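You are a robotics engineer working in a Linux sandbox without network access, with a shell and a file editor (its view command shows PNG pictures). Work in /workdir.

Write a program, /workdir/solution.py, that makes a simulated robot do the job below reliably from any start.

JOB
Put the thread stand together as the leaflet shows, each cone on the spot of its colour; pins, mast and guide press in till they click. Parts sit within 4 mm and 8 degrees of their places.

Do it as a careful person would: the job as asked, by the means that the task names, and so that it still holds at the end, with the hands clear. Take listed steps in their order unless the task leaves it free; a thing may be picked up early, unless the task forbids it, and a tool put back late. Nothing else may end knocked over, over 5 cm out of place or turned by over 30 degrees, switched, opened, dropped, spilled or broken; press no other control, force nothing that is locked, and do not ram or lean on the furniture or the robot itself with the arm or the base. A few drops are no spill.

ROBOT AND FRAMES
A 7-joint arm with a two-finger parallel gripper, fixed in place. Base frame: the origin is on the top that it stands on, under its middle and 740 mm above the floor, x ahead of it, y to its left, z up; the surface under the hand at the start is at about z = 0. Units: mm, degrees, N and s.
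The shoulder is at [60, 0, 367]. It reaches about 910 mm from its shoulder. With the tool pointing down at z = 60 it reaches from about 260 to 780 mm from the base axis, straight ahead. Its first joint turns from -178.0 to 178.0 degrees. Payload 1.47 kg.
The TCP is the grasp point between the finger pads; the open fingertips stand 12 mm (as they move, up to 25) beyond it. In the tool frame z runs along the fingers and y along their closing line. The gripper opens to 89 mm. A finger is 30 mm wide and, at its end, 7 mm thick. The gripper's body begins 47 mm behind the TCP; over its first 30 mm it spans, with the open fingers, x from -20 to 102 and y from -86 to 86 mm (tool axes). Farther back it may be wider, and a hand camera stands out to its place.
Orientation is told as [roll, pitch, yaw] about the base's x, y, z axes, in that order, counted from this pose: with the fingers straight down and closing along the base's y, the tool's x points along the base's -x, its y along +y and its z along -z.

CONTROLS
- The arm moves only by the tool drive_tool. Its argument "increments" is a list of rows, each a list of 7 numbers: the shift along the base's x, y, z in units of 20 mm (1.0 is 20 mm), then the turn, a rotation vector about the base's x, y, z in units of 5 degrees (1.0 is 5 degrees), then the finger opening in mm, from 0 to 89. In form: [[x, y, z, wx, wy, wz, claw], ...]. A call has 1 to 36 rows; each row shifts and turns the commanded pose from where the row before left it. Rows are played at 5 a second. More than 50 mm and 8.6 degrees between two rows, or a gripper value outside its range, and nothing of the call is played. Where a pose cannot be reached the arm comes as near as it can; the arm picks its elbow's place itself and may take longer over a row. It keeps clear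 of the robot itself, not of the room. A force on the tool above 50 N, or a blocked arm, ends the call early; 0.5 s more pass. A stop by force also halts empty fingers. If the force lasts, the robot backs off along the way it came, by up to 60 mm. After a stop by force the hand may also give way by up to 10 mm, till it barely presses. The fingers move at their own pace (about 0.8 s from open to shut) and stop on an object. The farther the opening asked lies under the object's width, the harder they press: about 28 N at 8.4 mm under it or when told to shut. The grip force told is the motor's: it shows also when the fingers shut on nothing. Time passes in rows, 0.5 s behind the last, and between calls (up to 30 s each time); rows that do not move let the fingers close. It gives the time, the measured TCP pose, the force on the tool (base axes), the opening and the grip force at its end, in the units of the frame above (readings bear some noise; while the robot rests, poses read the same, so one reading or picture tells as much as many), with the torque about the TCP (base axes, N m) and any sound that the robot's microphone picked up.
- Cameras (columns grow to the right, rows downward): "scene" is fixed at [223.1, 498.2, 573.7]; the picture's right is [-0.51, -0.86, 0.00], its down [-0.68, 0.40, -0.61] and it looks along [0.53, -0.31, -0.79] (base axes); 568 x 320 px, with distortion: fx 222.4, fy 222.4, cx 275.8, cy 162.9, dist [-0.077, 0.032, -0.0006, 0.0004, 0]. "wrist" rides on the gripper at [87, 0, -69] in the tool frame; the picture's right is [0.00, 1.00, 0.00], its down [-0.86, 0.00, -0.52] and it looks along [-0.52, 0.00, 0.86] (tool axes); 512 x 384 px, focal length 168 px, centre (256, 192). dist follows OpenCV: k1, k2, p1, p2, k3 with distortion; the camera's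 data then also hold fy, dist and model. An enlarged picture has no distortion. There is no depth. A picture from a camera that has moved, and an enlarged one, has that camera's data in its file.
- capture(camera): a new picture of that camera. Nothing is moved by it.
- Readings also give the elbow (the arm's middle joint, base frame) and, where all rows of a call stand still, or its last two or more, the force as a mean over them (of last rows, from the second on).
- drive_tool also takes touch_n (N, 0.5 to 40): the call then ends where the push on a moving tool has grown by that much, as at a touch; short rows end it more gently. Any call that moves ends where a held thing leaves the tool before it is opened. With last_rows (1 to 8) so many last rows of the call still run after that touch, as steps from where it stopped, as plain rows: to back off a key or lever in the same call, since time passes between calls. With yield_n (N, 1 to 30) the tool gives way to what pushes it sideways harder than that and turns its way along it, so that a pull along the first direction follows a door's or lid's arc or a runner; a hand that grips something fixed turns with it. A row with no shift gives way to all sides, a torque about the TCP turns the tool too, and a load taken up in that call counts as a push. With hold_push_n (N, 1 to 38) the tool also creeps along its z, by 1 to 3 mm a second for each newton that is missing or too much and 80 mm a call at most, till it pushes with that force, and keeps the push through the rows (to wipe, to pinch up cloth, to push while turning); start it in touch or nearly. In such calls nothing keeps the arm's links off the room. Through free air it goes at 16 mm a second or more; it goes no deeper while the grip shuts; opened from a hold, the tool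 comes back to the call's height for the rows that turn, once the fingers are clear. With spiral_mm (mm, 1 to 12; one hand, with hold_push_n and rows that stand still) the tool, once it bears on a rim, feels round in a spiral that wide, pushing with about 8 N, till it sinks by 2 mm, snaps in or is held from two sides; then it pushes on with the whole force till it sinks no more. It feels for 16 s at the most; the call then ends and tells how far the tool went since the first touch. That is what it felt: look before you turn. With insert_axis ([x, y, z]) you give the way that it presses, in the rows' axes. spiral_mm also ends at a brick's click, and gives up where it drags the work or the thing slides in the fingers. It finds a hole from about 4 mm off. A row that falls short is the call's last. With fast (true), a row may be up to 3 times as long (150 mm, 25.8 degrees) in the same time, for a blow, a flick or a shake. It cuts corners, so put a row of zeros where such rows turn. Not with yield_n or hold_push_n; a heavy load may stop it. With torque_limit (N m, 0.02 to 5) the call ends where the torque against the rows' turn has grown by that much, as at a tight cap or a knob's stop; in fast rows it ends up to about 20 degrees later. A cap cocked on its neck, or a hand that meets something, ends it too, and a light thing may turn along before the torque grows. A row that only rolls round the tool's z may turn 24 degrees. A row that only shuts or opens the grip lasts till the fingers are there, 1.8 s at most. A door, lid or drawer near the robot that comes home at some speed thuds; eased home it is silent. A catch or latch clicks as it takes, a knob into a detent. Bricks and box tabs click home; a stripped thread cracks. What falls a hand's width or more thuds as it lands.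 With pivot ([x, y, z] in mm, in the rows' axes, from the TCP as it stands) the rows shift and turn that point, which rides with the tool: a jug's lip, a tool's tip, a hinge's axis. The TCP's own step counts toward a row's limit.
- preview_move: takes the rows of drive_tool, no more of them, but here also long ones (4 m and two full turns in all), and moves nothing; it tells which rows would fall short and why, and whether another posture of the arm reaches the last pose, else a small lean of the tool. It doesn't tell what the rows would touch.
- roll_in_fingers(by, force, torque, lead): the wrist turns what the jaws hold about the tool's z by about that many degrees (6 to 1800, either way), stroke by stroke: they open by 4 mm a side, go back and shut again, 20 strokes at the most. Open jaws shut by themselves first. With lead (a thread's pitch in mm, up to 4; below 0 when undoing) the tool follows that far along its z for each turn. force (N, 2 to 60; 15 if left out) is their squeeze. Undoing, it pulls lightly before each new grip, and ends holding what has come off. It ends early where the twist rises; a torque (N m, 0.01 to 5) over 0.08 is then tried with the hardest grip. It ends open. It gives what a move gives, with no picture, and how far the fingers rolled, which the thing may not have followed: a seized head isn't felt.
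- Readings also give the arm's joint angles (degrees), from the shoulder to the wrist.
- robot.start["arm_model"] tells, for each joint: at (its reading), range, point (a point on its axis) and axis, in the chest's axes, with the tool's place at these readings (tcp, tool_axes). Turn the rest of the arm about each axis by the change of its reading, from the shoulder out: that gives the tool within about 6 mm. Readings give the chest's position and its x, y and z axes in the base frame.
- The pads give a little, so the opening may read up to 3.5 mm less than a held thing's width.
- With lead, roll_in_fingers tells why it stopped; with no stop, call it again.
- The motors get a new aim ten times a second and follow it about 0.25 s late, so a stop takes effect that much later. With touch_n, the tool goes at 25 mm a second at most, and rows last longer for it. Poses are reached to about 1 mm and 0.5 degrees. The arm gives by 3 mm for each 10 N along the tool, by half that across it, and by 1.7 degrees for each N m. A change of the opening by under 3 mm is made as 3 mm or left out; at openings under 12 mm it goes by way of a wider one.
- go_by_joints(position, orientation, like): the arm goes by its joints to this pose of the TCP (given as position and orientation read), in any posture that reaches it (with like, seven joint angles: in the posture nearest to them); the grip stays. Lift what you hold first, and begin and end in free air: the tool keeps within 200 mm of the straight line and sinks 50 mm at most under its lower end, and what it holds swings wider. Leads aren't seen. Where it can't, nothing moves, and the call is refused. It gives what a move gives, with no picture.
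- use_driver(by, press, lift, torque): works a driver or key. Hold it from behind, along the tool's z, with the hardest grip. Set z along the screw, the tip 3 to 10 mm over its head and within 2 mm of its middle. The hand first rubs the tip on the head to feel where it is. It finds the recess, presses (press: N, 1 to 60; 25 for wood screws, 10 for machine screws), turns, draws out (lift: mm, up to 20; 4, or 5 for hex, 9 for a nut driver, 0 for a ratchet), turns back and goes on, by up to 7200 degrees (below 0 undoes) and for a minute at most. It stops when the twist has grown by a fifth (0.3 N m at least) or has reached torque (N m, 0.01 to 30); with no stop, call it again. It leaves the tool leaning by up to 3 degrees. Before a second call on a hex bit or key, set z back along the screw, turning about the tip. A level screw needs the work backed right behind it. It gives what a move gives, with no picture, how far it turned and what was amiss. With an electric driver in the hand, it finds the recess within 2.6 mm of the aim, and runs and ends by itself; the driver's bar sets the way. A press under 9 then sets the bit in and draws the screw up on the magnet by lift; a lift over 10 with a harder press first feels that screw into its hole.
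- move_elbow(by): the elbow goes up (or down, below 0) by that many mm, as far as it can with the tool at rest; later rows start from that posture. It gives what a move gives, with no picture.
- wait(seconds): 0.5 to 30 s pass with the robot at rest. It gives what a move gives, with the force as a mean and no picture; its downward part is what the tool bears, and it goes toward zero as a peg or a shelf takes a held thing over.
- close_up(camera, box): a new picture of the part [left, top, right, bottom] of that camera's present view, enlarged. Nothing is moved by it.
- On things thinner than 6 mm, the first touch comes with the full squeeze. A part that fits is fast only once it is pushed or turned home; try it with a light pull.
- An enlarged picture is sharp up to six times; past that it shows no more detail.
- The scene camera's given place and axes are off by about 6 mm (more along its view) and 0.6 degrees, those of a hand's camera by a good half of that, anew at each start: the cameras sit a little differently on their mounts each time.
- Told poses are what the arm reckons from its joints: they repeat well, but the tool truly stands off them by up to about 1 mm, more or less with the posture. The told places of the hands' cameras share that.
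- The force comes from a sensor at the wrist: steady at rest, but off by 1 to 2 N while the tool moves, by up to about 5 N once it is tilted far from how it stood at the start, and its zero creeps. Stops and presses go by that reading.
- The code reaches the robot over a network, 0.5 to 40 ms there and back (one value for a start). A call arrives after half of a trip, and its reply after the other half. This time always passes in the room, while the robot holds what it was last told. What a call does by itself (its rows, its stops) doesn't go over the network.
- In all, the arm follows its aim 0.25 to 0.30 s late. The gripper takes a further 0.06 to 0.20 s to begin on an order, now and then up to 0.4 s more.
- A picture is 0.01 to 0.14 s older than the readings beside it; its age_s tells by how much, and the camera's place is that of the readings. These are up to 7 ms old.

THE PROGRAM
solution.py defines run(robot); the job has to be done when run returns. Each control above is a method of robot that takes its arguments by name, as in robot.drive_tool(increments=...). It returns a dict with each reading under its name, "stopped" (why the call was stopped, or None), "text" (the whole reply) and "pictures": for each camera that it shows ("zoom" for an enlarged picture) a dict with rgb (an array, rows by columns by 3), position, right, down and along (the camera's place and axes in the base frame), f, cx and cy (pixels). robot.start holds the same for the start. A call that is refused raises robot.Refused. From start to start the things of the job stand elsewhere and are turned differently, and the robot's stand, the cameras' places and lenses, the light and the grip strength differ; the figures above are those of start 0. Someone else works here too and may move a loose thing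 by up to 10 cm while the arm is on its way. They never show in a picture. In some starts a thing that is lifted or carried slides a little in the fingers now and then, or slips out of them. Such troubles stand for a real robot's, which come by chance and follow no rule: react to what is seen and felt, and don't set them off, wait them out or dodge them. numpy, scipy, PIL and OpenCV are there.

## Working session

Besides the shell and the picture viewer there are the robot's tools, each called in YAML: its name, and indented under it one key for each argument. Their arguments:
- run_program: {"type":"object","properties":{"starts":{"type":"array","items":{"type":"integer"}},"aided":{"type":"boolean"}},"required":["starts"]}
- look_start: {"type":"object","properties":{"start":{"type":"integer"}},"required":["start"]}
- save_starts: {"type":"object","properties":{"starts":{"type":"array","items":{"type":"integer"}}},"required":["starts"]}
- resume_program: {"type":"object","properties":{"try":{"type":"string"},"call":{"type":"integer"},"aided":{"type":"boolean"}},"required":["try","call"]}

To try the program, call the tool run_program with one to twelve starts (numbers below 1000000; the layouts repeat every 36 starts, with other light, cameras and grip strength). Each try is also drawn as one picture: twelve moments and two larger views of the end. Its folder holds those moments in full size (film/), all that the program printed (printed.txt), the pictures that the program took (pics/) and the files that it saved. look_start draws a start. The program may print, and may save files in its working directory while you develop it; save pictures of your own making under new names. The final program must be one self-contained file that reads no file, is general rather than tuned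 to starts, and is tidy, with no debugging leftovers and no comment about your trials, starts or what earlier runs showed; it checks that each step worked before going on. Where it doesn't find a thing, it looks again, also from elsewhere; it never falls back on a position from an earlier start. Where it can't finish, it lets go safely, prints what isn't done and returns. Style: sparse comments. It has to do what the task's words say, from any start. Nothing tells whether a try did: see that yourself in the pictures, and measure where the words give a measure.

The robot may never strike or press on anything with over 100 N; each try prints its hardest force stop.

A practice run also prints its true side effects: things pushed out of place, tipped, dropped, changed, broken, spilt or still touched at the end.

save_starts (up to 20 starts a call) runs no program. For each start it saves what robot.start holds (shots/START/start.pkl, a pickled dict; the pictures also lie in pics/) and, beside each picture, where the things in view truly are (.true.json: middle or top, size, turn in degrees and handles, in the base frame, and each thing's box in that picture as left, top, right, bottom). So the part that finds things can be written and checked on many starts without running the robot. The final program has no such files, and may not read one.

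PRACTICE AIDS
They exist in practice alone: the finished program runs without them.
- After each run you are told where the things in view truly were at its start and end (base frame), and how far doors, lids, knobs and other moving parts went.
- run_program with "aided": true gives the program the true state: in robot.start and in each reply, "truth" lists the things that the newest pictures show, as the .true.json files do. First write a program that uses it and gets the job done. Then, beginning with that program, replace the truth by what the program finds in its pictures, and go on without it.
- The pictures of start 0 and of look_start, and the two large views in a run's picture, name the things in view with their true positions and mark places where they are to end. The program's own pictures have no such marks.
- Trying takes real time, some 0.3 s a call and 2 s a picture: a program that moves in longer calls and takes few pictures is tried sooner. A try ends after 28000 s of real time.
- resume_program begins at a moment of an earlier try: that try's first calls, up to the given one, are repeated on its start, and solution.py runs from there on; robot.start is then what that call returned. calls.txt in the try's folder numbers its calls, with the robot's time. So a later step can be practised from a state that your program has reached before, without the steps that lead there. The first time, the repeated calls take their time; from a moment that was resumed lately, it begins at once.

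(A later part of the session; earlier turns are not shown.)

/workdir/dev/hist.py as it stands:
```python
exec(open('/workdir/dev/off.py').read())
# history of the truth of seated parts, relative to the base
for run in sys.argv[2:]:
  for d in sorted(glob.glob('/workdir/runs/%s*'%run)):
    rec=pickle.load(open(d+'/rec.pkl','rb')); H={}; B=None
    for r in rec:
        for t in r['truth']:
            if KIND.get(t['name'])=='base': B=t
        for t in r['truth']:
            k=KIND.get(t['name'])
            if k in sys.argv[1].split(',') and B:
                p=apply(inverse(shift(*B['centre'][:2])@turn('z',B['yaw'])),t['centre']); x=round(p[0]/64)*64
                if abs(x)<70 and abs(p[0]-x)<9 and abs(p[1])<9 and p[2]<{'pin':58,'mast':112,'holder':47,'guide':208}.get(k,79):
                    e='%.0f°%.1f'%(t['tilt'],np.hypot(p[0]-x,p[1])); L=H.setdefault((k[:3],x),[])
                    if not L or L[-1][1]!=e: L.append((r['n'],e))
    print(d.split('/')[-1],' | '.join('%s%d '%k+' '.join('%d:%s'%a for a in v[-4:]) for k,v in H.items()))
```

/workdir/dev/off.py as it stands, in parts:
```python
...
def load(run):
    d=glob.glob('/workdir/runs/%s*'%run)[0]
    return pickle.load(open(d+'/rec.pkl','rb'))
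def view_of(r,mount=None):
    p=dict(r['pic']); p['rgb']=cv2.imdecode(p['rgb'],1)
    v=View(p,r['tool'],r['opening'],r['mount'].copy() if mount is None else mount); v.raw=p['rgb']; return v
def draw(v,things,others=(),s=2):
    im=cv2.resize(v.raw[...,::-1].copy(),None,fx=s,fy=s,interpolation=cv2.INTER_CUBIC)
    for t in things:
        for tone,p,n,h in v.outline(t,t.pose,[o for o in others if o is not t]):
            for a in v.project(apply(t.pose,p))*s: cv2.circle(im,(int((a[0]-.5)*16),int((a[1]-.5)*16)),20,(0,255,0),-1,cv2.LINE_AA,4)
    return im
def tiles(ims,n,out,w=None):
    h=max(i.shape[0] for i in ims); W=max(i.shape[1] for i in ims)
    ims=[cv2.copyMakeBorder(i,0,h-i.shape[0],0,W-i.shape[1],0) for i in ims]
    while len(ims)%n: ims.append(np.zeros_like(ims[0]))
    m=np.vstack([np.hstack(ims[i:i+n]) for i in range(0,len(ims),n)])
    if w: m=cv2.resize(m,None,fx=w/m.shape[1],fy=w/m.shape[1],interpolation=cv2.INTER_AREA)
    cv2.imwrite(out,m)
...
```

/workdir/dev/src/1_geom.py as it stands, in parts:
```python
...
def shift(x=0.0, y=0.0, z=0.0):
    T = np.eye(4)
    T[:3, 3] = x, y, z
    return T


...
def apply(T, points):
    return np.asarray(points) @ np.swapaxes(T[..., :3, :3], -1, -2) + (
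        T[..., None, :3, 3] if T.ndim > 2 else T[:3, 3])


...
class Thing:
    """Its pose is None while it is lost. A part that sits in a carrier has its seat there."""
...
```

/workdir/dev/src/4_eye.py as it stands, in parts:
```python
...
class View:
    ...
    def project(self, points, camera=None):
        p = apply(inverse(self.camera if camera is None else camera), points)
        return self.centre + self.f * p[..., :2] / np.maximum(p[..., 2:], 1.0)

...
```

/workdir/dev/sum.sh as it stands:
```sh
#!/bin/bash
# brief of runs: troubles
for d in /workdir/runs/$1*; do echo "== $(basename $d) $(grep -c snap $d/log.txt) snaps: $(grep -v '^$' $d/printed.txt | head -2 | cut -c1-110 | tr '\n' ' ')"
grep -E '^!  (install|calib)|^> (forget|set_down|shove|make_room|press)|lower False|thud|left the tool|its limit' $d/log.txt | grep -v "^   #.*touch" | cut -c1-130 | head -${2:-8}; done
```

run_program:
  starts: [15,16,17,18,19,20,21,22]
  aided: true

```text
start 15: the program ran to its end; ended at 89 s after 133 calls; force stops 0; side effects: none; picture: runs/015_start15/film.png
truly, at the start (base frame, mm): thread stand base middle [494.0, 44.0, 11.0], turned -10.0 degrees; cone holder middle [244.0, 218.0, 23.0], turned 164.0 degrees; red thread cone middle [594.0, -150.0, 50.0], turned -160.0 degrees; cone holder middle [187.0, 381.0, 23.0], turned -147.0 degrees; blue thread cone middle [755.0, 3.0, 50.0], turned 131.0 degrees; spool pin middle [304.0, 354.0, 57.0], turned -46.0 degrees; spool pin middle [345.0, 311.0, 57.0], turned -46.0 degrees; stand mast middle [387.0, 267.0, 111.0], turned -46.0 degrees; thread guide middle [289.0, 8.0, 11.0], turned -64.0 degrees
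truly, at the end (base frame, mm): thread stand base middle [494.0, 44.0, 11.0], turned -10.0 degrees; cone holder middle [244.0, 218.0, 23.0], turned 164.0 degrees; red thread cone middle [594.0, -150.0, 50.0], turned -160.0 degrees; cone holder middle [187.0, 381.0, 23.0], turned -147.0 degrees; blue thread cone middle [755.0, 3.0, 50.0], turned 131.0 degrees; spool pin middle [304.0, 354.0, 57.0], turned -46.0 degrees; spool pin middle [345.0, 311.0, 57.0], turned -46.0 degrees; stand mast middle [387.0, 267.0, 111.0], turned -46.0 degrees; thread guide middle [289.0, 8.0, 11.0], turned -64.0 degrees
Stopped: the parts board cannot be found. Not put on: spool pin, spool pin, mast, cone holder, cone holder, red cone, blue cone, thread guide.

start 16: the program ran to its end; ended at 728 s after 657 calls; force stops 0; side effects: none; picture: runs/015_start16/film.png
truly, at the start (base frame, mm): thread stand base middle [386.0, -2.0, 11.0], turned 50.0 degrees; cone holder middle [249.0, 143.0, 23.0], turned -42.0 degrees; red thread cone middle [618.0, -219.0, 50.0], turned -10.0 degrees; cone holder middle [252.0, 344.0, 23.0], turned 112.0 degrees; blue thread cone middle [806.0, -102.0, 50.0], turned -109.0 degrees; spool pin middle [325.0, 263.0, 57.0], turned -68.0 degrees; spool pin middle [348.0, 207.0, 57.0], turned -68.0 degrees; stand mast middle [371.0, 152.0, 111.0], turned -68.0 degrees; thread guide middle [524.0, -57.0, 11.0], turned -155.0 degrees; leaflet middle [611.0, 217.0, 133.0], turned -44.0 degrees; parts board middle [348.0, 207.0, 11.0], turned -68.0 degrees
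truly, at the end (base frame, mm): thread stand base middle [386.0, -2.0, 11.0], turned 50.0 degrees; cone holder middle [345.0, -51.0, 44.0], turned -90.0 degrees; red thread cone middle [345.0, -51.0, 76.0], turned -6.0 degrees; cone holder middle [428.0, 46.0, 44.0], turned 57.0 degrees; blue thread cone middle [427.0, 46.0, 76.0], turned 173.0 degrees; spool pin middle [428.0, 46.0, 56.0], turned -99.0 degrees; stand mast middle [386.0, -2.0, 110.0], turned -130.0 degrees; thread guide middle [386.0, -2.0, 206.0], turned -130.0 degrees; parts board middle [348.0, 207.0, 11.0], turned -68.0 degrees; leaflet middle [611.0, 217.0, 133.0], turned -44.0 degrees
The thread stand is together.

start 17: the program ran to its end; ended at 651 s after 600 calls; force stops 0; side effects: none; picture: runs/015_start17/film.png
truly, at the start (base frame, mm): thread stand base middle [392.0, -108.0, 11.0], turned -3.0 degrees; cone holder middle [617.0, -6.0, 23.0], turned 65.0 degrees; red thread cone middle [540.0, -263.0, 50.0], turned 120.0 degrees; cone holder middle [295.0, 64.0, 23.0], turned 152.0 degrees; blue thread cone middle [709.0, -106.0, 50.0], turned -9.0 degrees; spool pin middle [392.0, 166.0, 57.0], turned -23.0 degrees; spool pin middle [447.0, 143.0, 57.0], turned -23.0 degrees; stand mast middle [502.0, 119.0, 111.0], turned -23.0 degrees; thread guide middle [739.0, -235.0, 11.0], turned 81.0 degrees
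truly, at the end (base frame, mm): thread stand base middle [392.0, -108.0, 11.0], turned -3.0 degrees; cone holder middle [456.0, -111.0, 44.0], turned 55.0 degrees; red thread cone middle [327.0, -105.0, 76.0], turned -175.0 degrees; cone holder middle [328.0, -106.0, 44.0], turned 81.0 degrees; blue thread cone middle [456.0, -111.0, 76.0], turned -12.0 degrees; spool pin middle [456.0, -112.0, 56.0], turned -62.0 degrees; stand mast middle [392.0, -108.0, 110.0], turned -3.0 degrees; thread guide middle [392.0, -108.0, 206.0], turned 177.0 degrees; parts board middle [447.0, 143.0, 11.0], turned -23.0 degrees
The thread stand is together.

start 18: the program ran to its end; ended at 796 s after 697 calls; force stops 0; side effects: none; picture: runs/015_start18/film.png
truly, at the start (base frame, mm): thread stand base middle [385.0, 5.0, 11.0], turned 42.0 degrees; cone holder middle [312.0, 150.0, 23.0], turned -105.0 degrees; red thread cone middle [742.0, -130.0, 50.0], turned -62.0 degrees; cone holder middle [236.0, 427.0, 23.0], turned -56.0 degrees; blue thread cone middle [431.0, 208.0, 50.0], turned -144.0 degrees; spool pin middle [284.0, 345.0, 57.0], turned -43.0 degrees; spool pin middle [328.0, 304.0, 57.0], turned -43.0 degrees; stand mast middle [372.0, 264.0, 111.0], turned -43.0 degrees; thread guide middle [546.0, 76.0, 11.0], turned 136.0 degrees; leaflet middle [586.0, 281.0, 133.0], turned -44.0 degrees; parts board middle [328.0, 304.0, 11.0], turned -43.0 degrees
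truly, at the end (base frame, mm): thread stand base middle [385.0, 5.0, 11.0], turned 42.0 degrees; cone holder middle [337.0, -39.0, 44.0], turned -145.0 degrees; red thread cone middle [337.0, -38.0, 76.0], turned -65.0 degrees; cone holder middle [433.0, 48.0, 44.0], turned -120.0 degrees; blue thread cone middle [434.0, 49.0, 76.0], turned -162.0 degrees; spool pin middle [433.0, 47.0, 56.0], turned -86.0 degrees; stand mast middle [385.0, 5.0, 110.0], turned -138.0 degrees; thread guide middle [385.0, 5.0, 206.0], turned -138.0 degrees; leaflet middle [586.0, 281.0, 133.0], turned -44.0 degrees
The thread stand is together.

start 19: the simulator could not run this start; take another

start 20: the program ran to its end; ended at 755 s after 679 calls; force stops 0; side effects: none; picture: runs/015_start20/film.png
truly, at the start (base frame, mm): thread stand base middle [540.0, -36.0, 11.0], turned 123.0 degrees; cone holder middle [210.0, 58.0, 23.0], turned -94.0 degrees; red thread cone middle [847.0, -98.0, 50.0], turned 39.0 degrees; cone holder middle [288.0, -100.0, 23.0], turned -103.0 degrees; blue thread cone middle [460.0, -162.0, 50.0], turned 153.0 degrees; spool pin middle [336.0, 214.0, 57.0], turned -42.0 degrees; spool pin middle [381.0, 174.0, 57.0], turned -42.0 degrees; stand mast middle [426.0, 134.0, 111.0], turned -42.0 degrees; thread guide middle [525.0, -361.0, 11.0], turned -136.0 degrees; parts board middle [381.0, 174.0, 11.0], turned -42.0 degrees; leaflet middle [625.0, 188.0, 133.0], turned -45.0 degrees
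truly, at the end (base frame, mm): thread stand base middle [540.0, -36.0, 11.0], turned 123.0 degrees; cone holder middle [575.0, -90.0, 44.0], turned -127.0 degrees; red thread cone middle [574.0, -91.0, 76.0], turned 139.0 degrees; cone holder middle [504.0, 18.0, 44.0], turned -78.0 degrees; blue thread cone middle [505.0, 18.0, 76.0], turned 164.0 degrees; spool pin middle [575.0, -89.0, 56.0], turned -55.0 degrees; stand mast middle [540.0, -36.0, 110.0], turned -57.0 degrees; thread guide middle [540.0, -36.0, 206.0], turned -57.0 degrees; leaflet middle [625.0, 188.0, 133.0], turned -45.0 degrees; parts board middle [381.0, 174.0, 11.0], turned -42.0 degrees
The thread stand is together.

start 21: the program ran to its end; ended at 833 s after 735 calls; force stops 0; side effects: none; picture: runs/015_start21/film.png
truly, at the start (base frame, mm): thread stand base middle [377.0, -117.0, 11.0], turned 11.0 degrees; cone holder middle [504.0, 47.0, 23.0], turned -20.0 degrees; red thread cone middle [857.0, -156.0, 50.0], turned 30.0 degrees; cone holder middle [236.0, 3.0, 23.0], turned 155.0 degrees; blue thread cone middle [683.0, -271.0, 50.0], turned 99.0 degrees; spool pin middle [288.0, 203.0, 57.0], turned -43.0 degrees; spool pin middle [332.0, 162.0, 57.0], turned -43.0 degrees; stand mast middle [375.0, 121.0, 111.0], turned -43.0 degrees; thread guide middle [627.0, -116.0, 11.0], turned -49.0 degrees; leaflet middle [657.0, 149.0, 133.0], turned -44.0 degrees; parts board middle [332.0, 162.0, 11.0], turned -43.0 degrees
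truly, at the end (base frame, mm): thread stand base middle [378.0, -117.0, 11.0], turned 11.0 degrees; cone holder middle [441.0, -105.0, 44.0], turned -39.0 degrees; red thread cone middle [315.0, -132.0, 76.0], turned 66.0 degrees; cone holder middle [315.0, -130.0, 44.0], turned 84.0 degrees; blue thread cone middle [441.0, -105.0, 76.0], turned -137.0 degrees; spool pin middle [441.0, -105.0, 56.0], turned -93.0 degrees; stand mast middle [378.0, -117.0, 110.0], turned -169.0 degrees; thread guide middle [378.0, -117.0, 206.0], turned 11.0 degrees; parts board middle [332.0, 162.0, 11.0], turned -43.0 degrees
The thread stand is together.

start 22: the program ran to its end; ended at 789 s after 710 calls; force stops 0; side effects: none; picture: runs/015_start22/film.png
truly, at the start (base frame, mm): thread stand base middle [230.0, -266.0, 11.0], turned 74.0 degrees; cone holder middle [266.0, -68.0, 23.0], turned -142.0 degrees; red thread cone middle [498.0, -532.0, 50.0], turned 126.0 degrees; cone holder middle [384.0, 175.0, 23.0], turned 80.0 degrees; blue thread cone middle [392.0, -246.0, 50.0], turned -118.0 degrees; spool pin middle [378.0, 44.0, 57.0], turned -83.0 degrees; spool pin middle [385.0, -16.0, 57.0], turned -83.0 degrees; stand mast middle [393.0, -75.0, 111.0], turned -83.0 degrees; thread guide middle [328.0, -495.0, 11.0], turned 118.0 degrees; parts board middle [385.0, -16.0, 11.0], turned -83.0 degrees; leaflet middle [591.0, -242.0, 133.0], turned -87.0 degrees
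truly, at the end (base frame, mm): thread stand base middle [230.0, -266.0, 11.0], turned 74.0 degrees; cone holder middle [213.0, -328.0, 44.0], turned 172.0 degrees; red thread cone middle [213.0, -327.0, 76.0], turned 128.0 degrees; cone holder middle [248.0, -204.0, 44.0], turned 3.0 degrees; blue thread cone middle [248.0, -204.0, 76.0], turned -124.0 degrees; spool pin middle [213.0, -328.0, 56.0], turned -159.0 degrees; stand mast middle [230.0, -266.0, 110.0], turned -106.0 degrees; thread guide middle [230.0, -266.0, 206.0], turned 74.0 degrees; leaflet middle [591.0, -242.0, 133.0], turned -87.0 degrees; parts board middle [385.0, -16.0, 11.0], turned -83.0 degrees
The thread stand is together.
```

```bash
cd /workdir; dev/sum.sh 015; python3 dev/hist.py pin,red,blue 015 | cut -c1-260; cat runs/015_start15/log.txt | grep -v "^   #" | cut -c1-170 | head -50
```

```text
== 015_start15 0 snaps: Stopped: the parts board cannot be found. Not put on: spool pin, spool pin, mast, cone holder, cone holder, re 
== 015_start16 4 snaps: The thread stand is together. 
!  install Lost mast
> forget mast call 302
== 015_start17 4 snaps: The thread stand is together. 
== 015_start18 4 snaps: The thread stand is together. 
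!  install Lost blue
> forget blue call 510
< lower False
== 015_start19 0 snaps: 
== 015_start20 4 snaps: The thread stand is together. 
> press guide call 634
== 015_start21 4 snaps: The thread stand is together. 
!  install Lost mast
> forget mast call 299
< lower False
> press guide call 692
== 015_start22 4 snaps: The thread stand is together. 
   #356 drive 14 [404.4, 59.0, 187.6] F [-1.4, 0.5, 0.5] w 8.8 2.4 heard: thud stopped in row 4: the held thing left the tool; the
!  install Lost holder
> forget holder call 356
   #510 drive 4 [392.3, -244.7, 225.9] F [0.1, 0.7, 0.6] w 21.3 2.2 heard: thud stopped in row 4: the held thing left the tool; th
!  install Lost blue
> forget blue call 510
!  install Lost guide
> forget guide call 615
015_start15 
015_start16 pin-64 153:1°1.3 232:0°0.1 404:1°1.0 654:1°0.1 | pin64 232:0°0.1 300:0°0.9 463:0°1.3 | red-64 519:0°0.1 | blu64 577:0°1.0
015_start17 pin-64 152:0°0.4 351:1°1.4 | pin64 227:1°0.4 412:0°0.7 | red-64 471:0°1.1 | blu64 530:0°0.4
015_start18 pin-64 158:0°0.5 362:1°0.5 596:0°0.5 | pin64 230:0°1.0 442:1°1.7 596:1°0.9 | red-64 498:0°0.5 | blu64 620:0°1.9
> survey 340 380 90 call 3
> calibrate_roughly call 72
< calibrate_roughly True
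 aud v21 n4 base seen 0.98 at [493.2, 45.9, 21.2] tilt 0 moved [-0.0, 0.0, -0.0] [0.0, 0.0, -0.0] err [-0.8, 1.9, 10.2] tilt 0 dyaw 0.6
> identify leaflet call 72
 fit v25 n5 leaflet seen 0.94 at [511.5, 231.3, 21.2] tilt 0 moved [-2.3, -4.6, 0.0] [0.0, 0.0, 3.0]
 fit v23 n3 leaflet seen 0.57 at [628.0, 118.7, 21.2] tilt 0 moved [0.2, -6.2, 0.0] [0.0, 0.0, 1.3]
 fit v23 n3 leaflet seen 0.18 at [676.2, 345.4, 21.2] tilt 0 moved [-5.7, 0.3, 0.0] [0.0, 0.0, -1.2]
 fit v27 n3 leaflet seen 0.15 at [578.6, 446.9, 21.2] tilt 0 moved [14.1, -8.7, 0.0] [0.0, 0.0, 0.6]
> identify red call 72
 fit v19 n4 red seen 0.96 at [594.0, -147.6, 50.0] tilt 0 moved [9.0, -4.6, 0.0] [0.0, 0.0, 0.0] err [-0.0, 2.4, 0.0] tilt 0 dyaw 
 fit v19 n3 red seen 0.98 at [594.0, -147.6, 50.0] tilt 0 moved [-21.0, 22.4, 0.0] [0.0, 0.0, 0.0] err [-0.0, 2.4, 0.0] tilt 0 dyaw 
> identify blue call 72
 fit v19 n2 blue seen 0.92 at [753.7, 6.6, 50.0] tilt 0 moved [6.7, 5.6, 0.0] [0.0, 0.0, 0.0] err [-1.3, 3.6, 0.0] tilt 0 dyaw 
 fit v19 n1 blue seen 0.87 at [753.8, 6.5, 50.0] tilt 0 moved [-32.2, -0.5, 0.0] [0.0, 0.0, 0.0] err [-1.2, 3.5, 0.0] tilt 0 dyaw 
 fit v29 n6 blue seen 0.16 at [244.6, 217.3, 50.0] tilt 0 moved [1.6, -2.7, 0.0] [0.0, 0.0, 0.0] err [-510.4, 214.3, 0.0] tilt 0 dyaw 
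> identify board call 72
 fit v29 n5 board seen 0.37 at [342.7, 311.4, 21.2] tilt 0 moved [1.2, 2.1, 0.0] [0.0, 0.0, 2.2]
 fit v5 n2 board seen 0.18 at [-155.1, -193.4, 21.2] tilt 0 moved [1.4, -1.7, 0.0] [0.0, 0.0, 0.8]
 fit v1 n1 board seen 0.01 at [-190.2, -164.1, 21.2] tilt 0 moved [-3.7, 0.6, 0.0] [0.0, 0.0, 0.7]
 fit v13 n4 board seen 0.12 at [-94.0, -167.4, 21.2] tilt 0 moved [-0.6, -0.5, 0.0] [0.0, 0.0, -2.0]
 fit v29 n5 board seen 0.37 at [342.7, 311.4, 21.2] tilt 0 moved [1.2, 2.1, 0.0] [0.0, 0.0, 2.2]
 fit v5 n2 board seen 0.18 at [-155.1, -193.4, 21.2] tilt 0 moved [1.4, -1.7, 0.0] [0.0, 0.0, 0.8]
 fit v1 n1 board seen 0.01 at [-190.2, -164.1, 21.2] tilt 0 moved [-3.7, 0.6, 0.0] [0.0, 0.0, 0.7]
 fit v13 n4 board seen 0.12 at [-94.0, -167.4, 21.2] tilt 0 moved [-0.6, -0.5, 0.0] [0.0, 0.0, -2.0]
> identify holder call 72
 fit v29 n6 holder seen 0.92 at [242.2, 217.7, 22.5] tilt 0 moved [-0.8, 0.7, 0.0] [0.0, 0.0, 0.0] err [-1.8, -0.3, -0.5] tilt 0 dyaw 
 fit v33 n5 holder seen 0.95 at [184.4, 380.5, 22.5] tilt 0 moved [-1.6, -4.5, 0.0] [0.0, 0.0, 0.0] err [-2.6, -0.5, -0.5] tilt 0 dyaw 
 fit v21 n6 holder seen 0.09 at [302.2, 12.9, 22.5] tilt 0 moved [5.2, 2.9, 0.0] [0.0, 0.0, 0.0] err [58.2, -205.1, -0.5] tilt 0 dyaw 
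 fit v25 n6 holder seen 0.10 at [433.5, 267.5, 22.5] tilt 0 moved [-1.5, -3.5, 0.0] [0.0, 0.0, 0.0] err [189.5, 49.5, -0.5] tilt 0 dyaw 
> identify holder call 72
 fit v33 n5 holder seen 0.95 at [184.4, 380.5, 22.5] tilt 0 moved [-1.6, -4.5, 0.0] [0.0, 0.0, 0.0] err [-2.6, -0.5, -0.5] tilt 0 dyaw 
 fit v21 n6 holder seen 0.09 at [302.2, 12.9, 22.5] tilt 0 moved [5.2, 2.9, 0.0] [0.0, 0.0, 0.0] err [58.2, -205.1, -0.5] tilt 0 dyaw 
 fit v25 n6 holder seen 0.10 at [433.5, 267.5, 22.5] tilt 0 moved [-1.5, -3.5, 0.0] [0.0, 0.0, 0.0] err [189.5, 49.5, -0.5] tilt 0 dyaw 
 fit v25 n6 holder seen 0.15 at [397.2, 302.6, 22.5] tilt 0 moved [-7.8, -4.4, 0.0] [0.0, 0.0, 0.0] err [153.2, 84.6, -0.5] tilt 0 dyaw 
> identify guide call 72
 fit v17 n6 guide seen 0.84 at [288.0, 8.7, 11.0] tilt 0 moved [0.0, -1.3, 0.0] [0.0, 0.0, 2.4] err [-1.0, 0.7, 0.0] tilt 0 dyaw 0.1
 fit v11 n2 guide seen 0.16 at [605.3, -598.8, 11.0] tilt 0 moved [-0.7, 6.2, 0.0] [0.0, 0.0, 3.8] err [316.3, -606.8, 0.0] tilt 0 dyaw 89.9
> survey 470 340 90 call 72
 aud v16 n5 base seen 0.87 at [493.3, 45.5, 21.2] tilt 0 moved [0.1, -0.4, -0.0] [0.0, 0.0, -0.0] err [-0.7, 1.5, 10.2] tilt 0 dyaw 0.6
 aud v53 n4 red seen 0.94 at [593.8, -147.7, 50.0] tilt 0 moved [-0.2, -0.1, 0.0] [0.0, 0.0, -0.1] err [-0.2, 2.3, 0.0] tilt 0 dyaw 
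 aud v19 n2 blue seen 0.88 at [753.9, 6.1, 50.0] tilt 0 moved [0.2, -0.5, 0.0] [0.0, 0.0, -0.2] err [-1.1, 3.1, 0.0] tilt 0 dyaw 
 aud v45 n6 holder seen 0.75 at [242.3, 217.4, 22.5] tilt 0 moved [0.1, -0.4, 0.0] [0.0, 0.0, -0.1] err [-1.7, -0.6, -0.5] tilt 0 dyaw 
 aud v37 n6 holder seen 0.78 at [184.6, 380.4, 22.5] tilt 0 moved [0.2, -0.1, 0.0] [0.0, 0.0, 0.1] err [-2.4, -0.6, -0.5] tilt 0 dyaw 
 aud v8 n6 guide seen 0.76 at [287.6, 8.3, 11.0] tilt 0 moved [-0.4, -0.4, 0.0] [0.0, 0.0, 0.1] err [-1.4, 0.3, 0.0] tilt 0 dyaw 0.2
> identify board call 132
 fit v21 n6 board seen 0.33 at [342.9, 311.3, 21.2] tilt 0 moved [1.4, 2.0, 0.0] [0.0, 0.0, 2.1]
 fit v5 n3 board seen 0.18 at [-155.1, -193.4, 21.2] tilt 0 moved [1.4, -1.7, 0.0] [0.0, 0.0, 0.8]
 fit v13 n6 board seen 0.05 at [-83.2, -199.5, 21.2] tilt 0 moved [-0.0, 3.5, 0.0] [0.0, 0.0, 1.7]
 fit v1 n2 board seen 0.05 at [-189.6, -164.5, 21.2] tilt 0 moved [-3.0, 0.3, 0.0] [0.0, 0.0, 0.8]Traceback (most recent call last):
  File "/workdir/dev/hist.py", line 5, in <module>
    rec=pickle.load(open(d+'/rec.pkl','rb')); H={}; B=None
                    ~~~~^^^^^^^^^^^^^^^^^^^
FileNotFoundError: [Errno 2] No such file or directory: '/workdir/runs/015_start19/rec.pkl'
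```

View /workdir/runs/015_start15/film.png

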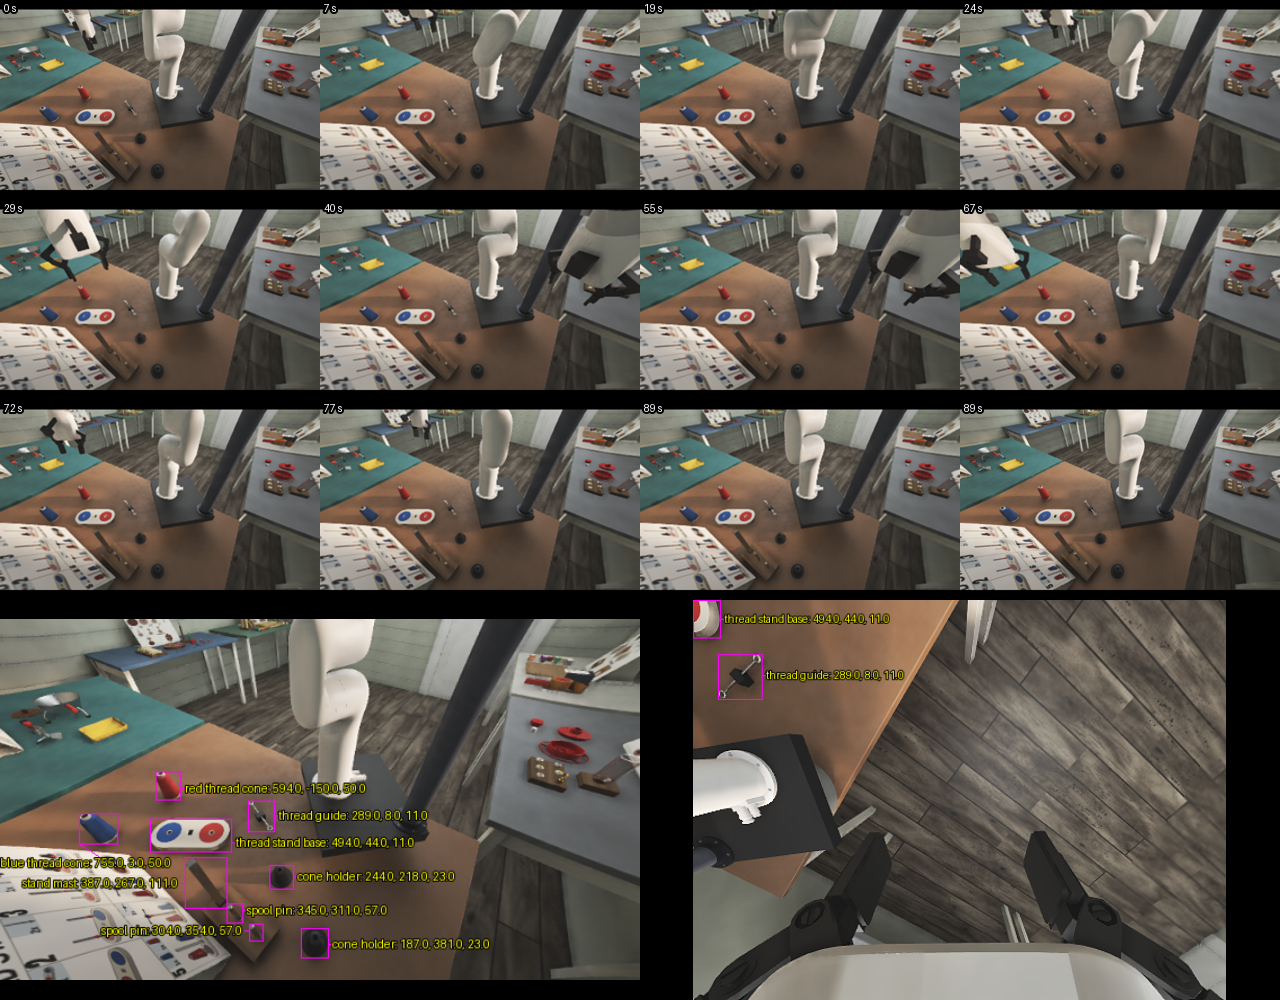

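```bash
cd /workdir; cat dev/off.py dev/t6.py; grep -h "fit.* board" runs/01[345]*/log.txt | awk '$6>0.25{print $3,$6}' | tr '\n' ';'
```

```text
import os,sys,glob,pickle,numpy as np,cv2
for f in sorted(glob.glob('/workdir/dev/src/*.py')): exec(compile(open(f).read(),f,'exec'))
KIND = {'thread stand base': 'base', 'cone holder': 'holder', 'red thread cone': 'red', 'blue thread cone': 'blue', 'spool pin': 'pin', 'stand mast': 'mast', 'thread guide': 'guide', 'leaflet': 'leaflet', 'parts board': 'board'}
def load(run):
    d=glob.glob('/workdir/runs/%s*'%run)[0]
    return pickle.load(open(d+'/rec.pkl','rb'))
def view_of(r,mount=None):
    p=dict(r['pic']); p['rgb']=cv2.imdecode(p['rgb'],1)
    v=View(p,r['tool'],r['opening'],r['mount'].copy() if mount is None else mount); v.raw=p['rgb']; return v
def draw(v,things,others=(),s=2):
    im=cv2.resize(v.raw[...,::-1].copy(),None,fx=s,fy=s,interpolation=cv2.INTER_CUBIC)
    for t in things:
        for tone,p,n,h in v.outline(t,t.pose,[o for o in others if o is not t]):
            for a in v.project(apply(t.pose,p))*s: cv2.circle(im,(int((a[0]-.5)*16),int((a[1]-.5)*16)),20,(0,255,0),-1,cv2.LINE_AA,4)
    return im
def tiles(ims,n,out,w=None):
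    h=max(i.shape[0] for i in ims); W=max(i.shape[1] for i in ims)
    ims=[cv2.copyMakeBorder(i,0,h-i.shape[0],0,W-i.shape[1],0) for i in ims]
    while len(ims)%n: ims.append(np.zeros_like(ims[0]))
    m=np.vstack([np.hstack(ims[i:i+n]) for i in range(0,len(ims),n)])
    if w: m=cv2.resize(m,None,fx=w/m.shape[1],fy=w/m.shape[1],interpolation=cv2.INTER_AREA)
    cv2.imwrite(out,m)
def R(v,n=1): return np.round(np.asarray(v,float),n).tolist()
exec(open('/workdir/dev/off.py').read())
rec=load(sys.argv[1]); ids=[int(a) for a in sys.argv[2:]]
tiles([view_of(rec[i]).raw[...,::-1] for i in ids],4,'/workdir/dev/a.png',1600)
print(view_of(rec[0]).raw.shape, view_of(rec[0]).f)
n6 0.51;n6 0.49;n5 0.47;n6 0.51;n1 0.35;n6 0.46;n1 0.35;n5 0.53;n2 0.33;n5 0.37;n5 0.37;n6 0.33;n6 0.33;n5 0.47;n3 0.26;n5 0.61;n5 0.53;n1 0.36;n5 0.40;n1 0.27;n5 0.40;n1 0.27;n6 0.49;n6 0.48;n6 0.48;
```

```bash
cd /workdir; cat > dev/t8.py <<'E'
exec(open('/workdir/dev/off.py').read())
# draw fit calls: run kind view-id
rec=load(sys.argv[1]); kind=sys.argv[2]; vid=int(sys.argv[3]); k=int(sys.argv[4]) if len(sys.argv)>4 else 0
c=[c for c in rec[vid]['calls'] if c['kind']==kind][k]
riders=[]
if kind=='board':
    for kk,x in (('pin',-60),('pin',0),('mast',60)):
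        t=Thing(kk); t.seat=shift(x,0,9); riders.append(t)
th=Thing(kind,c['pose'],riders); others=[Thing(a,b) for a,b in c['others']]
mount=rec[min(len(rec)-1,max(c['views'])+1)]['mount'] if max(c['views'])>40 else rec[min(len(rec)-1,40)]['mount']
ims=[]
for i in c['views'][:3]:
    v=view_of(rec[i],mount); im=draw(v,[th],others,2); raw=cv2.resize(v.raw[...,::-1].copy(),None,fx=2,fy=2,interpolation=cv2.INTER_CUBIC)
    p=v.project(apply(th.pose,np.vstack([q.corners for q in th.pieces])))*2; lo=np.clip(p.min(0)-30,0,None).astype(int); hi=(p.max(0)+30).astype(int)
    ims.append((raw[lo[1]:hi[1],lo[0]:hi[0]],im[lo[1]:hi[1],lo[0]:hi[0]]))
tiles([a for a,b in ims]+[b for a,b in ims],len(ims),'/workdir/dev/a.png',1300 if len(ims)>1 else 700); print(c['seen'],c['views'])
E
python3 dev/t8.py 015_start15 board 29
```

```text
0.37243778 [16, 20, 21, 25, 29]
```

View /workdir/dev/a.png

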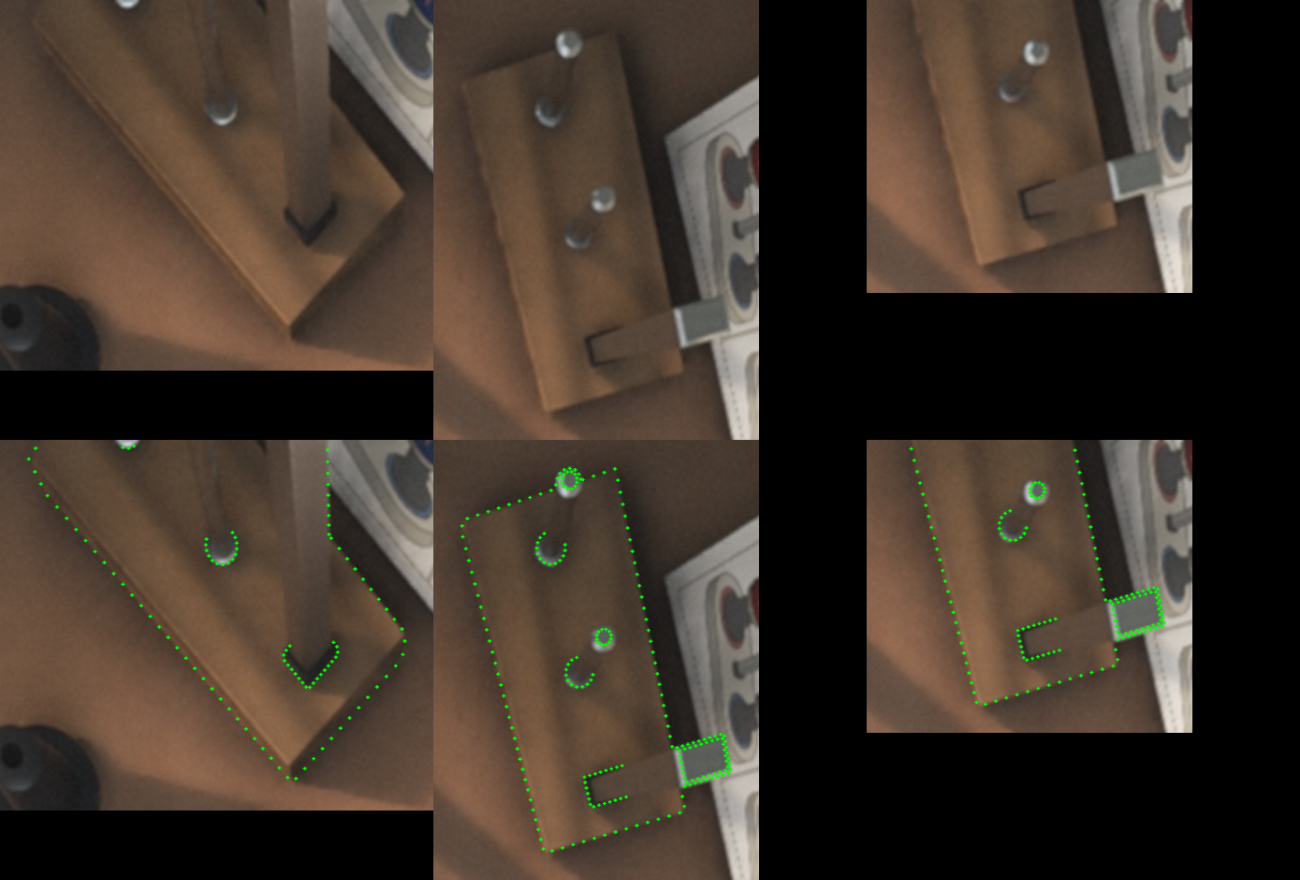

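```bash
cd /workdir; for s in 16 21; do echo == $s; awk '/> inspect mast/{f=1} f{print} /> install holder/{if(f)exit}' runs/015_start$s/log.txt | grep -v "^   #\| aud" | cut -c1-160 | head -16; done; echo; grep -h -A3 "> inspect" runs/01[345]*/log.txt | grep " fit" | grep -v base | awk '{k[$4]=k[$4]" "$6} END{for(a in k)print a,k[a]}'
```

```text
== 16
> inspect mast call 298
 fit v67 n1 base seen 1.00 at [385.5, -2.9, 21.2] tilt 0 moved [0.0, -0.3, 0.0] [0.0, 0.0, 0.0] err [-0.5, -0.9, 10.2] tilt 0 dyaw -0.5
 fit v68 n1 mast seen 0.66 at [388.4, -5.3, 117.9] tilt 2 moved [0.1, 0.1, 7.7] [1.4, 1.5, 0.3] err [2.4, -3.3, 7.9] tilt 0 dyaw -0.2
!  inspect Lost mast
!  install Lost mast
> forget mast call 302
> survey 340 380 90 call 302
> identify mast call 326
 fit v78 n4 mast seen 0.61 at [385.5, -2.3, 109.7] tilt 0 moved [-0.0, 0.4, -0.5] [-0.1, 0.0, -0.1] err [-0.5, -0.3, -0.3] tilt 0 dyaw -0.6
 fit v78 n4 mast seen 0.10 at [386.0, 67.7, 29.6] tilt 90 moved [-2.5, -0.9, 1.0] [0.5, 0.1, 1.0] err [-0.0, 69.7, -80.4] tilt 0 dyaw 55.6
 fit v77 n4 mast seen 0.10 at [344.6, 232.0, 29.5] tilt 90 moved [-3.0, 0.5, 0.8] [-0.3, -0.2, -1.3] err [-41.4, 234.0, -80.5] tilt 0 dyaw 71.2
 fit v78 n4 mast seen 0.07 at [388.5, 129.7, 29.0] tilt 88 moved [6.8, 2.4, -4.6] [-2.1, -1.1, -4.8] err [2.5, 131.7, -81.0] tilt 0 dyaw 65.3
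 fit v78 n4 mast seen 0.13 at [436.5, 93.5, 29.1] tilt 91 moved [-3.0, -0.7, 2.1] [1.4, 0.7, -0.4] err [50.5, 95.5, -80.9] tilt 0 dyaw 65.8
 fit v77 n3 mast seen 0.11 at [393.2, 229.8, 18.2] tilt 98 moved [-1.7, -1.0, 1.2] [-0.7, 0.0, 0.5] err [7.2, 231.8, -91.8] tilt 0 dyaw 28.2
 fit v78 n4 mast seen 0.13 at [391.2, 105.2, 18.6] tilt 84 moved [-1.2, 1.0, 1.2] [0.9, 0.2, -0.4] err [5.2, 107.2, -91.4] tilt 0 dyaw 29.9
 fit v77 n4 mast seen 0.13 at [335.6, 226.2, 16.7] tilt 94 moved [-3.2, -1.8, -6.5] [2.7, 0.8, 0.3] err [-50.4, 228.2, -93.3] tilt 0 dyaw 68.2
== 21
> inspect mast call 295
 fit v67 n1 base seen 1.00 at [378.0, -116.8, 21.2] tilt 0 moved [0.2, 0.0, 0.0] [0.0, 0.0, -0.0] err [1.0, 0.2, 10.2] tilt 0 dyaw 0.1
 fit v68 n1 mast seen 0.77 at [378.8, -120.7, 119.9] tilt 2 moved [-0.2, 0.3, 9.7] [2.4, 0.5, 0.1] err [1.8, -3.7, 9.9] tilt 0 dyaw 0.2
!  inspect Lost mast
!  install Lost mast
> forget mast call 299
> survey 340 380 90 call 299
> identify mast call 324
 fit v70 n4 mast seen 0.70 at [377.9, -116.5, 109.2] tilt 0 moved [-0.7, 0.1, -1.0] [-0.1, 0.3, -0.1] err [0.9, 0.5, -0.8] tilt 0 dyaw 0.1
 fit v70 n3 mast seen 0.08 at [459.6, 120.2, 18.1] tilt 98 moved [-0.9, 3.8, 1.2] [0.1, 0.8, -0.9] err [82.6, 237.2, -91.9] tilt 0 dyaw -12.3
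 fit v70 n3 mast seen 0.07 at [462.9, 116.8, 29.1] tilt 89 moved [2.0, -5.3, -1.5] [-0.1, -0.7, 2.3] err [85.9, 233.8, -80.9] tilt 0 dyaw -22.6
 fit v70 n3 mast seen 0.09 at [320.5, 183.1, 29.3] tilt 90 moved [5.1, 2.9, 0.6] [-0.2, -0.4, 2.5] err [-56.5, 300.1, -80.7] tilt 0 dyaw -29.9
 fit v70 n4 mast seen 0.16 at [469.4, -116.6, 29.0] tilt 89 moved [-0.3, 0.8, -1.9] [-0.2, -0.9, -0.8] err [92.4, 0.4, -81.0] tilt 0 dyaw -22.1
 fit v69 n2 mast seen 0.08 at [363.7, 202.0, 18.1] tilt 96 moved [2.9, -1.6, -1.9] [1.0, 0.5, 1.3] err [-13.3, 319.0, -91.9] tilt 0 dyaw 84.2
 fit v70 n4 mast seen 0.09 at [391.9, -117.2, 28.8] tilt 89 moved [1.8, -2.6, -1.9] [0.1, 0.7, -2.9] err [14.9, -0.2, -81.2] tilt 0 dyaw -22.4
 fit v70 n5 mast seen 0.07 at [406.5, 40.0, 19.0] tilt 94 moved [2.9, 2.6, -4.1] [-2.6, -0.9, -0.6] err [29.5, 157.0, -91.0] tilt 0 dyaw -79.6

guide  0.75 0.85 0.69 0.84 0.74 0.81 0.79 0.80 0.76 0.85 0.84 0.87
red  0.95 0.95 0.96 0.91 0.96 0.86 0.93 0.95 0.94 0.95 0.83 0.94
pin  0.80 0.79 0.72 0.58 0.86 0.75 0.38 0.85 0.84 0.84 0.45 0.86 0.84 0.74 0.64 0.85 0.70 0.84 0.47 0.87 0.84 0.72 0.84 0.90
holder  0.87 0.85 0.82 0.87 0.96 0.94 0.90 0.84 0.95 0.72 0.95 0.77 0.97 0.90 0.94 0.86 0.97 0.85 0.98 0.79 0.90 0.89 0.96 0.80
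mast  0.70 0.93 0.69 0.96 0.71 0.70 0.66 0.97 0.70 0.95 0.77 0.94
blue  0.94 0.95 0.95 0.95 0.94 0.95 0.93 0.96 0.94 0.95 0.94 0.96
```

```bash
cd /workdir; for s in 18 21; do echo == $s; grep -B22 -A3 "lower False" runs/015_start$s/log.txt | grep -v " aud" | cut -c1-150; done
```

```text
== 18
   #575 drive [0.1, 0.1, -1.4] [435.1, 47.9, 180.6] F [0.1, -0.4, -0.9] w 43.2 28.2 
   #576 drive [-0.1, 0.1, -1.4] [435.2, 47.9, 179.2] F [0.1, -0.3, -1.0] w 43.2 27.3 
   #577 drive [-0.1, 0.1, -1.4] [435.0, 48.1, 178.0] F [-0.1, -0.5, -0.7] w 43.2 27.2 
< push 12.199999999999989
   #578 drive 22 [435.3, 48.4, 111.8] F [0.0, -0.4, -0.2] w 42.4 25.2 stopped in row 22: the force on the tool changed by as much as was ask
> push 8 12 call 578
   #580 drive [0.0, 0.0, -1.4] [435.3, 48.4, 111.8] F [-1.1, -0.5, 3.0] w 42.4 25.3 
   #581 drive [-0.9, -0.1, -0.4] [434.8, 48.4, 111.8] F [1.5, -0.2, 2.7] w 42.4 25.3 
   #582 drive [0.4, 0.0, -0.4] [435.0, 48.5, 111.8] F [-0.7, -1.0, 6.3] w 42.4 25.2 
   #583 drive [-0.2, -0.1, -0.4] [435.1, 48.5, 111.8] F [-0.6, -0.9, 6.3] w 42.4 25.2 
   #584 drive [-0.2, -0.2, -0.4] [435.1, 48.3, 111.7] F [-1.1, -0.2, 8.6] w 42.4 25.7 
   #585 drive [-0.4, 0.0, -0.4] [435.0, 48.4, 111.7] F [-0.3, -0.8, 8.2] w 42.4 25.6 
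   #586 drive [0.1, -0.1, -0.9] [435.1, 48.4, 111.7] F [-1.0, -1.0, 11.0] w 42.4 25.8 
   #587 drive [-0.4, -0.2, -0.4] [435.1, 48.4, 111.7] F [-1.0, -1.0, 10.9] w 42.4 25.9 
   #588 drive [-0.6, -0.3, -0.4] [435.0, 48.2, 111.7] F [-1.2, 0.0, 13.3] w 42.4 24.9 
   #589 drive [1.8, 0.9, 5.0] [434.4, 48.3, 111.9] F [0.4, -0.7, 1.4] w 42.4 25.6 
< push 0.09999999999999432
> push 9.55683684268477 5 call 589
   #591 drive [0.0, 0.0, -1.2] [434.7, 48.4, 111.9] F [-0.7, -1.0, 3.2] w 42.4 25.4 
   #592 drive [-0.1, 0.0, -0.7] [435.2, 48.3, 111.8] F [-1.7, -1.1, 6.2] w 42.4 26.1 
   #593 drive [0.8, -0.1, 1.8] [435.2, 48.4, 111.9] F [-0.1, -0.5, 0.8] w 42.4 25.5 
< push 0.10000000000000853
< lower False
   #594 drive 20 [435.7, 48.1, 189.9] F [0.1, -0.4, -0.5] w 42.4 25.9 
 fit v121 n1 blue seen 0.89 at [432.9, 47.6, 154.2] tilt 0 moved [-0.0, -0.6, -3.7] [-0.2, -0.2, 0.0] err [-0.1, -0.4, 0.2] tilt 1 dyaw 
   #597 drive [1.8, 0.4, 3.6] [437.3, 49.0, 192.7] F [0.2, -0.4, -0.7] w 42.4 25.6 
== 21
 fit v111 n1 red seen 0.40 at [315.5, -129.5, 159.1] tilt 1 moved [-0.3, -0.8, -3.0] [-0.6, 0.3, -0.0] err [1.5, 1.5, 1.1] tilt 2 dyaw 
   #506 drive [-0.4, -0.2, -3.4] [310.7, -135.8, 189.2] F [0.3, -0.8, -1.2] w 43.2 25.7 
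   #507 drive [0.4, 0.3, -1.3] [311.3, -134.9, 187.6] F [0.1, -0.6, -1.3] w 43.2 25.1 
   #508 drive [-0.3, -0.5, 0.3] [311.2, -135.2, 187.5] F [-0.2, -0.6, -1.3] w 43.2 25.0 
> lower red 25.8 call 508
> push 10.614257084099563 9 call 508
   #510 drive [0.0, 0.0, -1.4] [310.7, -135.5, 186.1] F [0.1, -0.6, -1.1] w 43.2 25.2 
   #511 drive [-0.1, -0.1, -1.4] [310.5, -135.6, 184.8] F [-0.1, -0.6, -1.1] w 43.2 25.0 
   #512 drive [0.0, -0.1, -1.4] [311.4, -136.3, 183.6] F [0.1, -0.5, -1.1] w 43.2 25.4 
   #513 drive [-0.6, 0.4, -1.4] [310.5, -135.1, 182.3] F [0.2, -0.3, -1.2] w 43.2 25.2 
   #514 drive [0.0, -0.4, -1.4] [309.9, -135.9, 181.2] F [0.3, -0.9, -1.1] w 43.2 25.5 
   #515 drive [0.4, 0.1, -1.4] [310.4, -135.9, 179.7] F [0.1, -0.7, -1.5] w 43.2 25.4 
   #516 drive [0.1, 0.1, -1.4] [310.4, -135.9, 178.4] F [0.3, -0.7, -1.2] w 43.2 25.0 
   #517 drive [0.1, 0.1, -1.4] [310.8, -135.4, 176.3] F [0.2, -0.3, -1.3] w 43.2 24.7 
< push 10.799999999999983
   #518 drive 22 [310.2, -134.7, 110.3] F [0.5, -0.2, -0.4] w 43.2 25.5 
> push 9.427997801358085 5 call 518
   #520 drive [0.0, 0.0, -1.2] [310.3, -135.0, 110.2] F [-1.1, -0.4, 3.4] w 43.2 25.5 
   #521 drive [-0.9, 0.0, -0.4] [310.3, -135.0, 110.1] F [-1.0, -0.2, 3.7] w 43.2 25.6 
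   #522 drive [-0.9, 0.2, -0.4] [310.1, -135.2, 110.1] F [0.1, 0.4, 6.1] w 43.2 25.7 
   #523 drive [1.9, -0.7, 1.8] [310.1, -134.9, 110.2] F [0.0, 0.2, 0.1] w 43.2 25.7 
< push 0.20000000000000284
< lower False
   #524 drive 20 [310.9, -136.0, 187.5] F [0.2, -0.4, -1.3] w 43.2 25.4 
 fit v112 n1 red seen 0.41 at [314.9, -130.6, 153.8] tilt 1 moved [-0.2, -0.8, -3.3] [-0.5, 0.3, -0.0] err [0.9, 1.4, -0.2] tilt 2 dyaw 
   #527 drive [-1.2, -0.7, 3.9] [309.3, -136.7, 192.2] F [0.3, -0.5, -2.1] w 43.2 25.0 
```

```bash
cd /workdir; grep -B38 -A0 "> press guide" runs/015_start21/log.txt | grep -v " aud" | cut -c1-110 | awk 'NR%2==0 || NR>30'; awk '/> press guide/{f=1} f{print}' runs/015_start21/log.txt | grep -v " aud" | cut -c1-120 | tail -26 | awk 'NR%2==0 || /snap/'
```

```text
   #660 drive [0.6, -0.3, -1.4] [378.0, -117.5, 233.4] F [-0.9, -0.6, -1.2] w 25.8 28.1 
   #662 drive [0.4, -0.1, -1.4] [378.2, -117.6, 231.7] F [-4.8, -0.8, 1.8] w 25.8 27.9 
< push 11.100000000000023
   #665 drive [0.0, 0.0, -1.4] [377.9, -117.6, 230.7] F [-0.7, -0.2, -0.5] w 25.8 28.0 
   #667 drive [0.1, 0.1, -1.4] [377.7, -117.7, 227.2] F [-0.5, -0.6, -0.7] w 25.8 27.8 
   #669 drive [-0.1, -0.4, -1.4] [378.3, -117.8, 225.1] F [-3.3, -0.7, 0.5] w 25.8 27.8 
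   #671 drive [-0.9, -0.0, -0.4] [378.0, -117.4, 224.6] F [-2.5, -0.2, 3.0] w 25.8 28.1 
   #673 drive [0.4, 0.2, -0.4] [377.9, -117.3, 224.5] F [-0.9, -0.8, 2.8] w 25.8 27.7 
   #675 drive [0.2, 0.5, -0.4] [378.0, -117.3, 224.4] F [-3.1, -0.1, 7.5] w 25.8 28.2 
   #677 drive [-0.4, 0.0, -0.4] [377.9, -117.4, 224.4] F [-1.3, 0.4, 8.4] w 25.8 28.0 
   #679 drive [-0.5, -0.1, -0.4] [377.9, -117.4, 224.4] F [-2.4, 0.6, 10.9] w 25.8 27.6 
   #681 drive [0.1, 0.0, -1.4] [377.9, -117.4, 224.3] F [-2.1, 0.1, 14.3] w 25.8 28.2 
   #683 drive [-0.8, 0.2, -0.4] [378.0, -117.4, 224.3] F [-4.3, 1.0, 19.2] w 25.8 27.8 
   #685 drive [0.1, -0.1, -1.4] [377.9, -117.5, 224.2] F [-3.3, 1.9, 22.2] w 25.8 27.8 
   #687 drive [0.0, -0.2, -0.8] [377.8, -117.4, 224.2] F [-2.6, 0.7, 23.3] w 25.8 27.4 
   #688 drive [0.1, -0.1, -0.6] [377.8, -117.4, 224.2] F [-2.9, 1.2, 23.1] w 25.8 28.1 
   #689 drive [0.1, -0.1, -0.6] [377.8, -117.4, 224.1] F [-3.9, 1.4, 25.8] w 25.8 28.0 
   #690 drive 2 [377.9, -117.2, 224.7] F [-1.1, 0.4, 0.4] w 25.8 28.2 
< push 7.599999999999994
< lower True
> release call 690
   #691 drive 2 [377.9, -117.3, 224.7] F [0.1, -0.5, -0.8] w 42.5 0.1 
   #692 drive 16 [377.7, -117.4, 289.6] F [0.0, -0.7, -0.8] w 42.5 0.0 
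> press guide call 692
   #712 drive [-0.2, 0.0, -0.4] [377.9, -117.2, 242.7] F [-0.8, -0.3, 6.9] w 0.0 21.8 
   #714 drive [0.0, 0.1, -1.4] [378.1, -117.2, 242.7] F [-2.9, -0.2, 13.4] w 0.0 22.5 
   #716 drive [-0.3, 0.2, -0.4] [377.9, -117.3, 242.7] F [-1.1, 0.2, 14.1] w 0.0 22.5 
   #718 drive [-0.4, 0.3, -0.4] [377.9, -117.3, 242.6] F [-2.1, 0.7, 16.3] w 0.0 22.0 
   #720 drive [0.0, -0.1, -1.4] [377.9, -117.2, 242.6] F [-2.2, 0.0, 19.6] w 0.0 22.3 
   #722 drive [-0.8, 0.3, -0.4] [378.0, -117.2, 242.6] F [-4.4, 0.9, 24.4] w 0.0 21.2 
   #724 drive [0.1, 0.1, -1.4] [377.9, -117.2, 242.5] F [-4.4, 0.4, 27.2] w 0.0 21.9 
   #726 drive [0.1, 0.0, -1.4] [377.7, -117.2, 242.4] F [-2.8, 0.9, 27.9] w 0.0 22.1 
   #727 drive [0.1, 0.0, -1.4] [377.5, -117.0, 241.8] F [-4.7, 1.9, 31.0] w 0.0 21.5 heard: snap
   #728 drive 2 [377.3, -117.0, 241.8] F [0.1, -0.5, -0.1] w 0.0 20.8 
   #729 drive 10 [376.9, -117.2, 281.2] F [0.0, -0.4, -0.9] w 0.0 20.6 
> inspect guide call 730
 fit v136 n1 guide seen 0.84 at [377.7, -117.0, 206.5] tilt 0 moved [-0.0, -0.1, 0.3] [-0.0, 0.1, 0.3] err [-0.3, 0.0, 0
mount [-1.03, 0.9, -6.67] [0.08, -0.21, 0.13]
```

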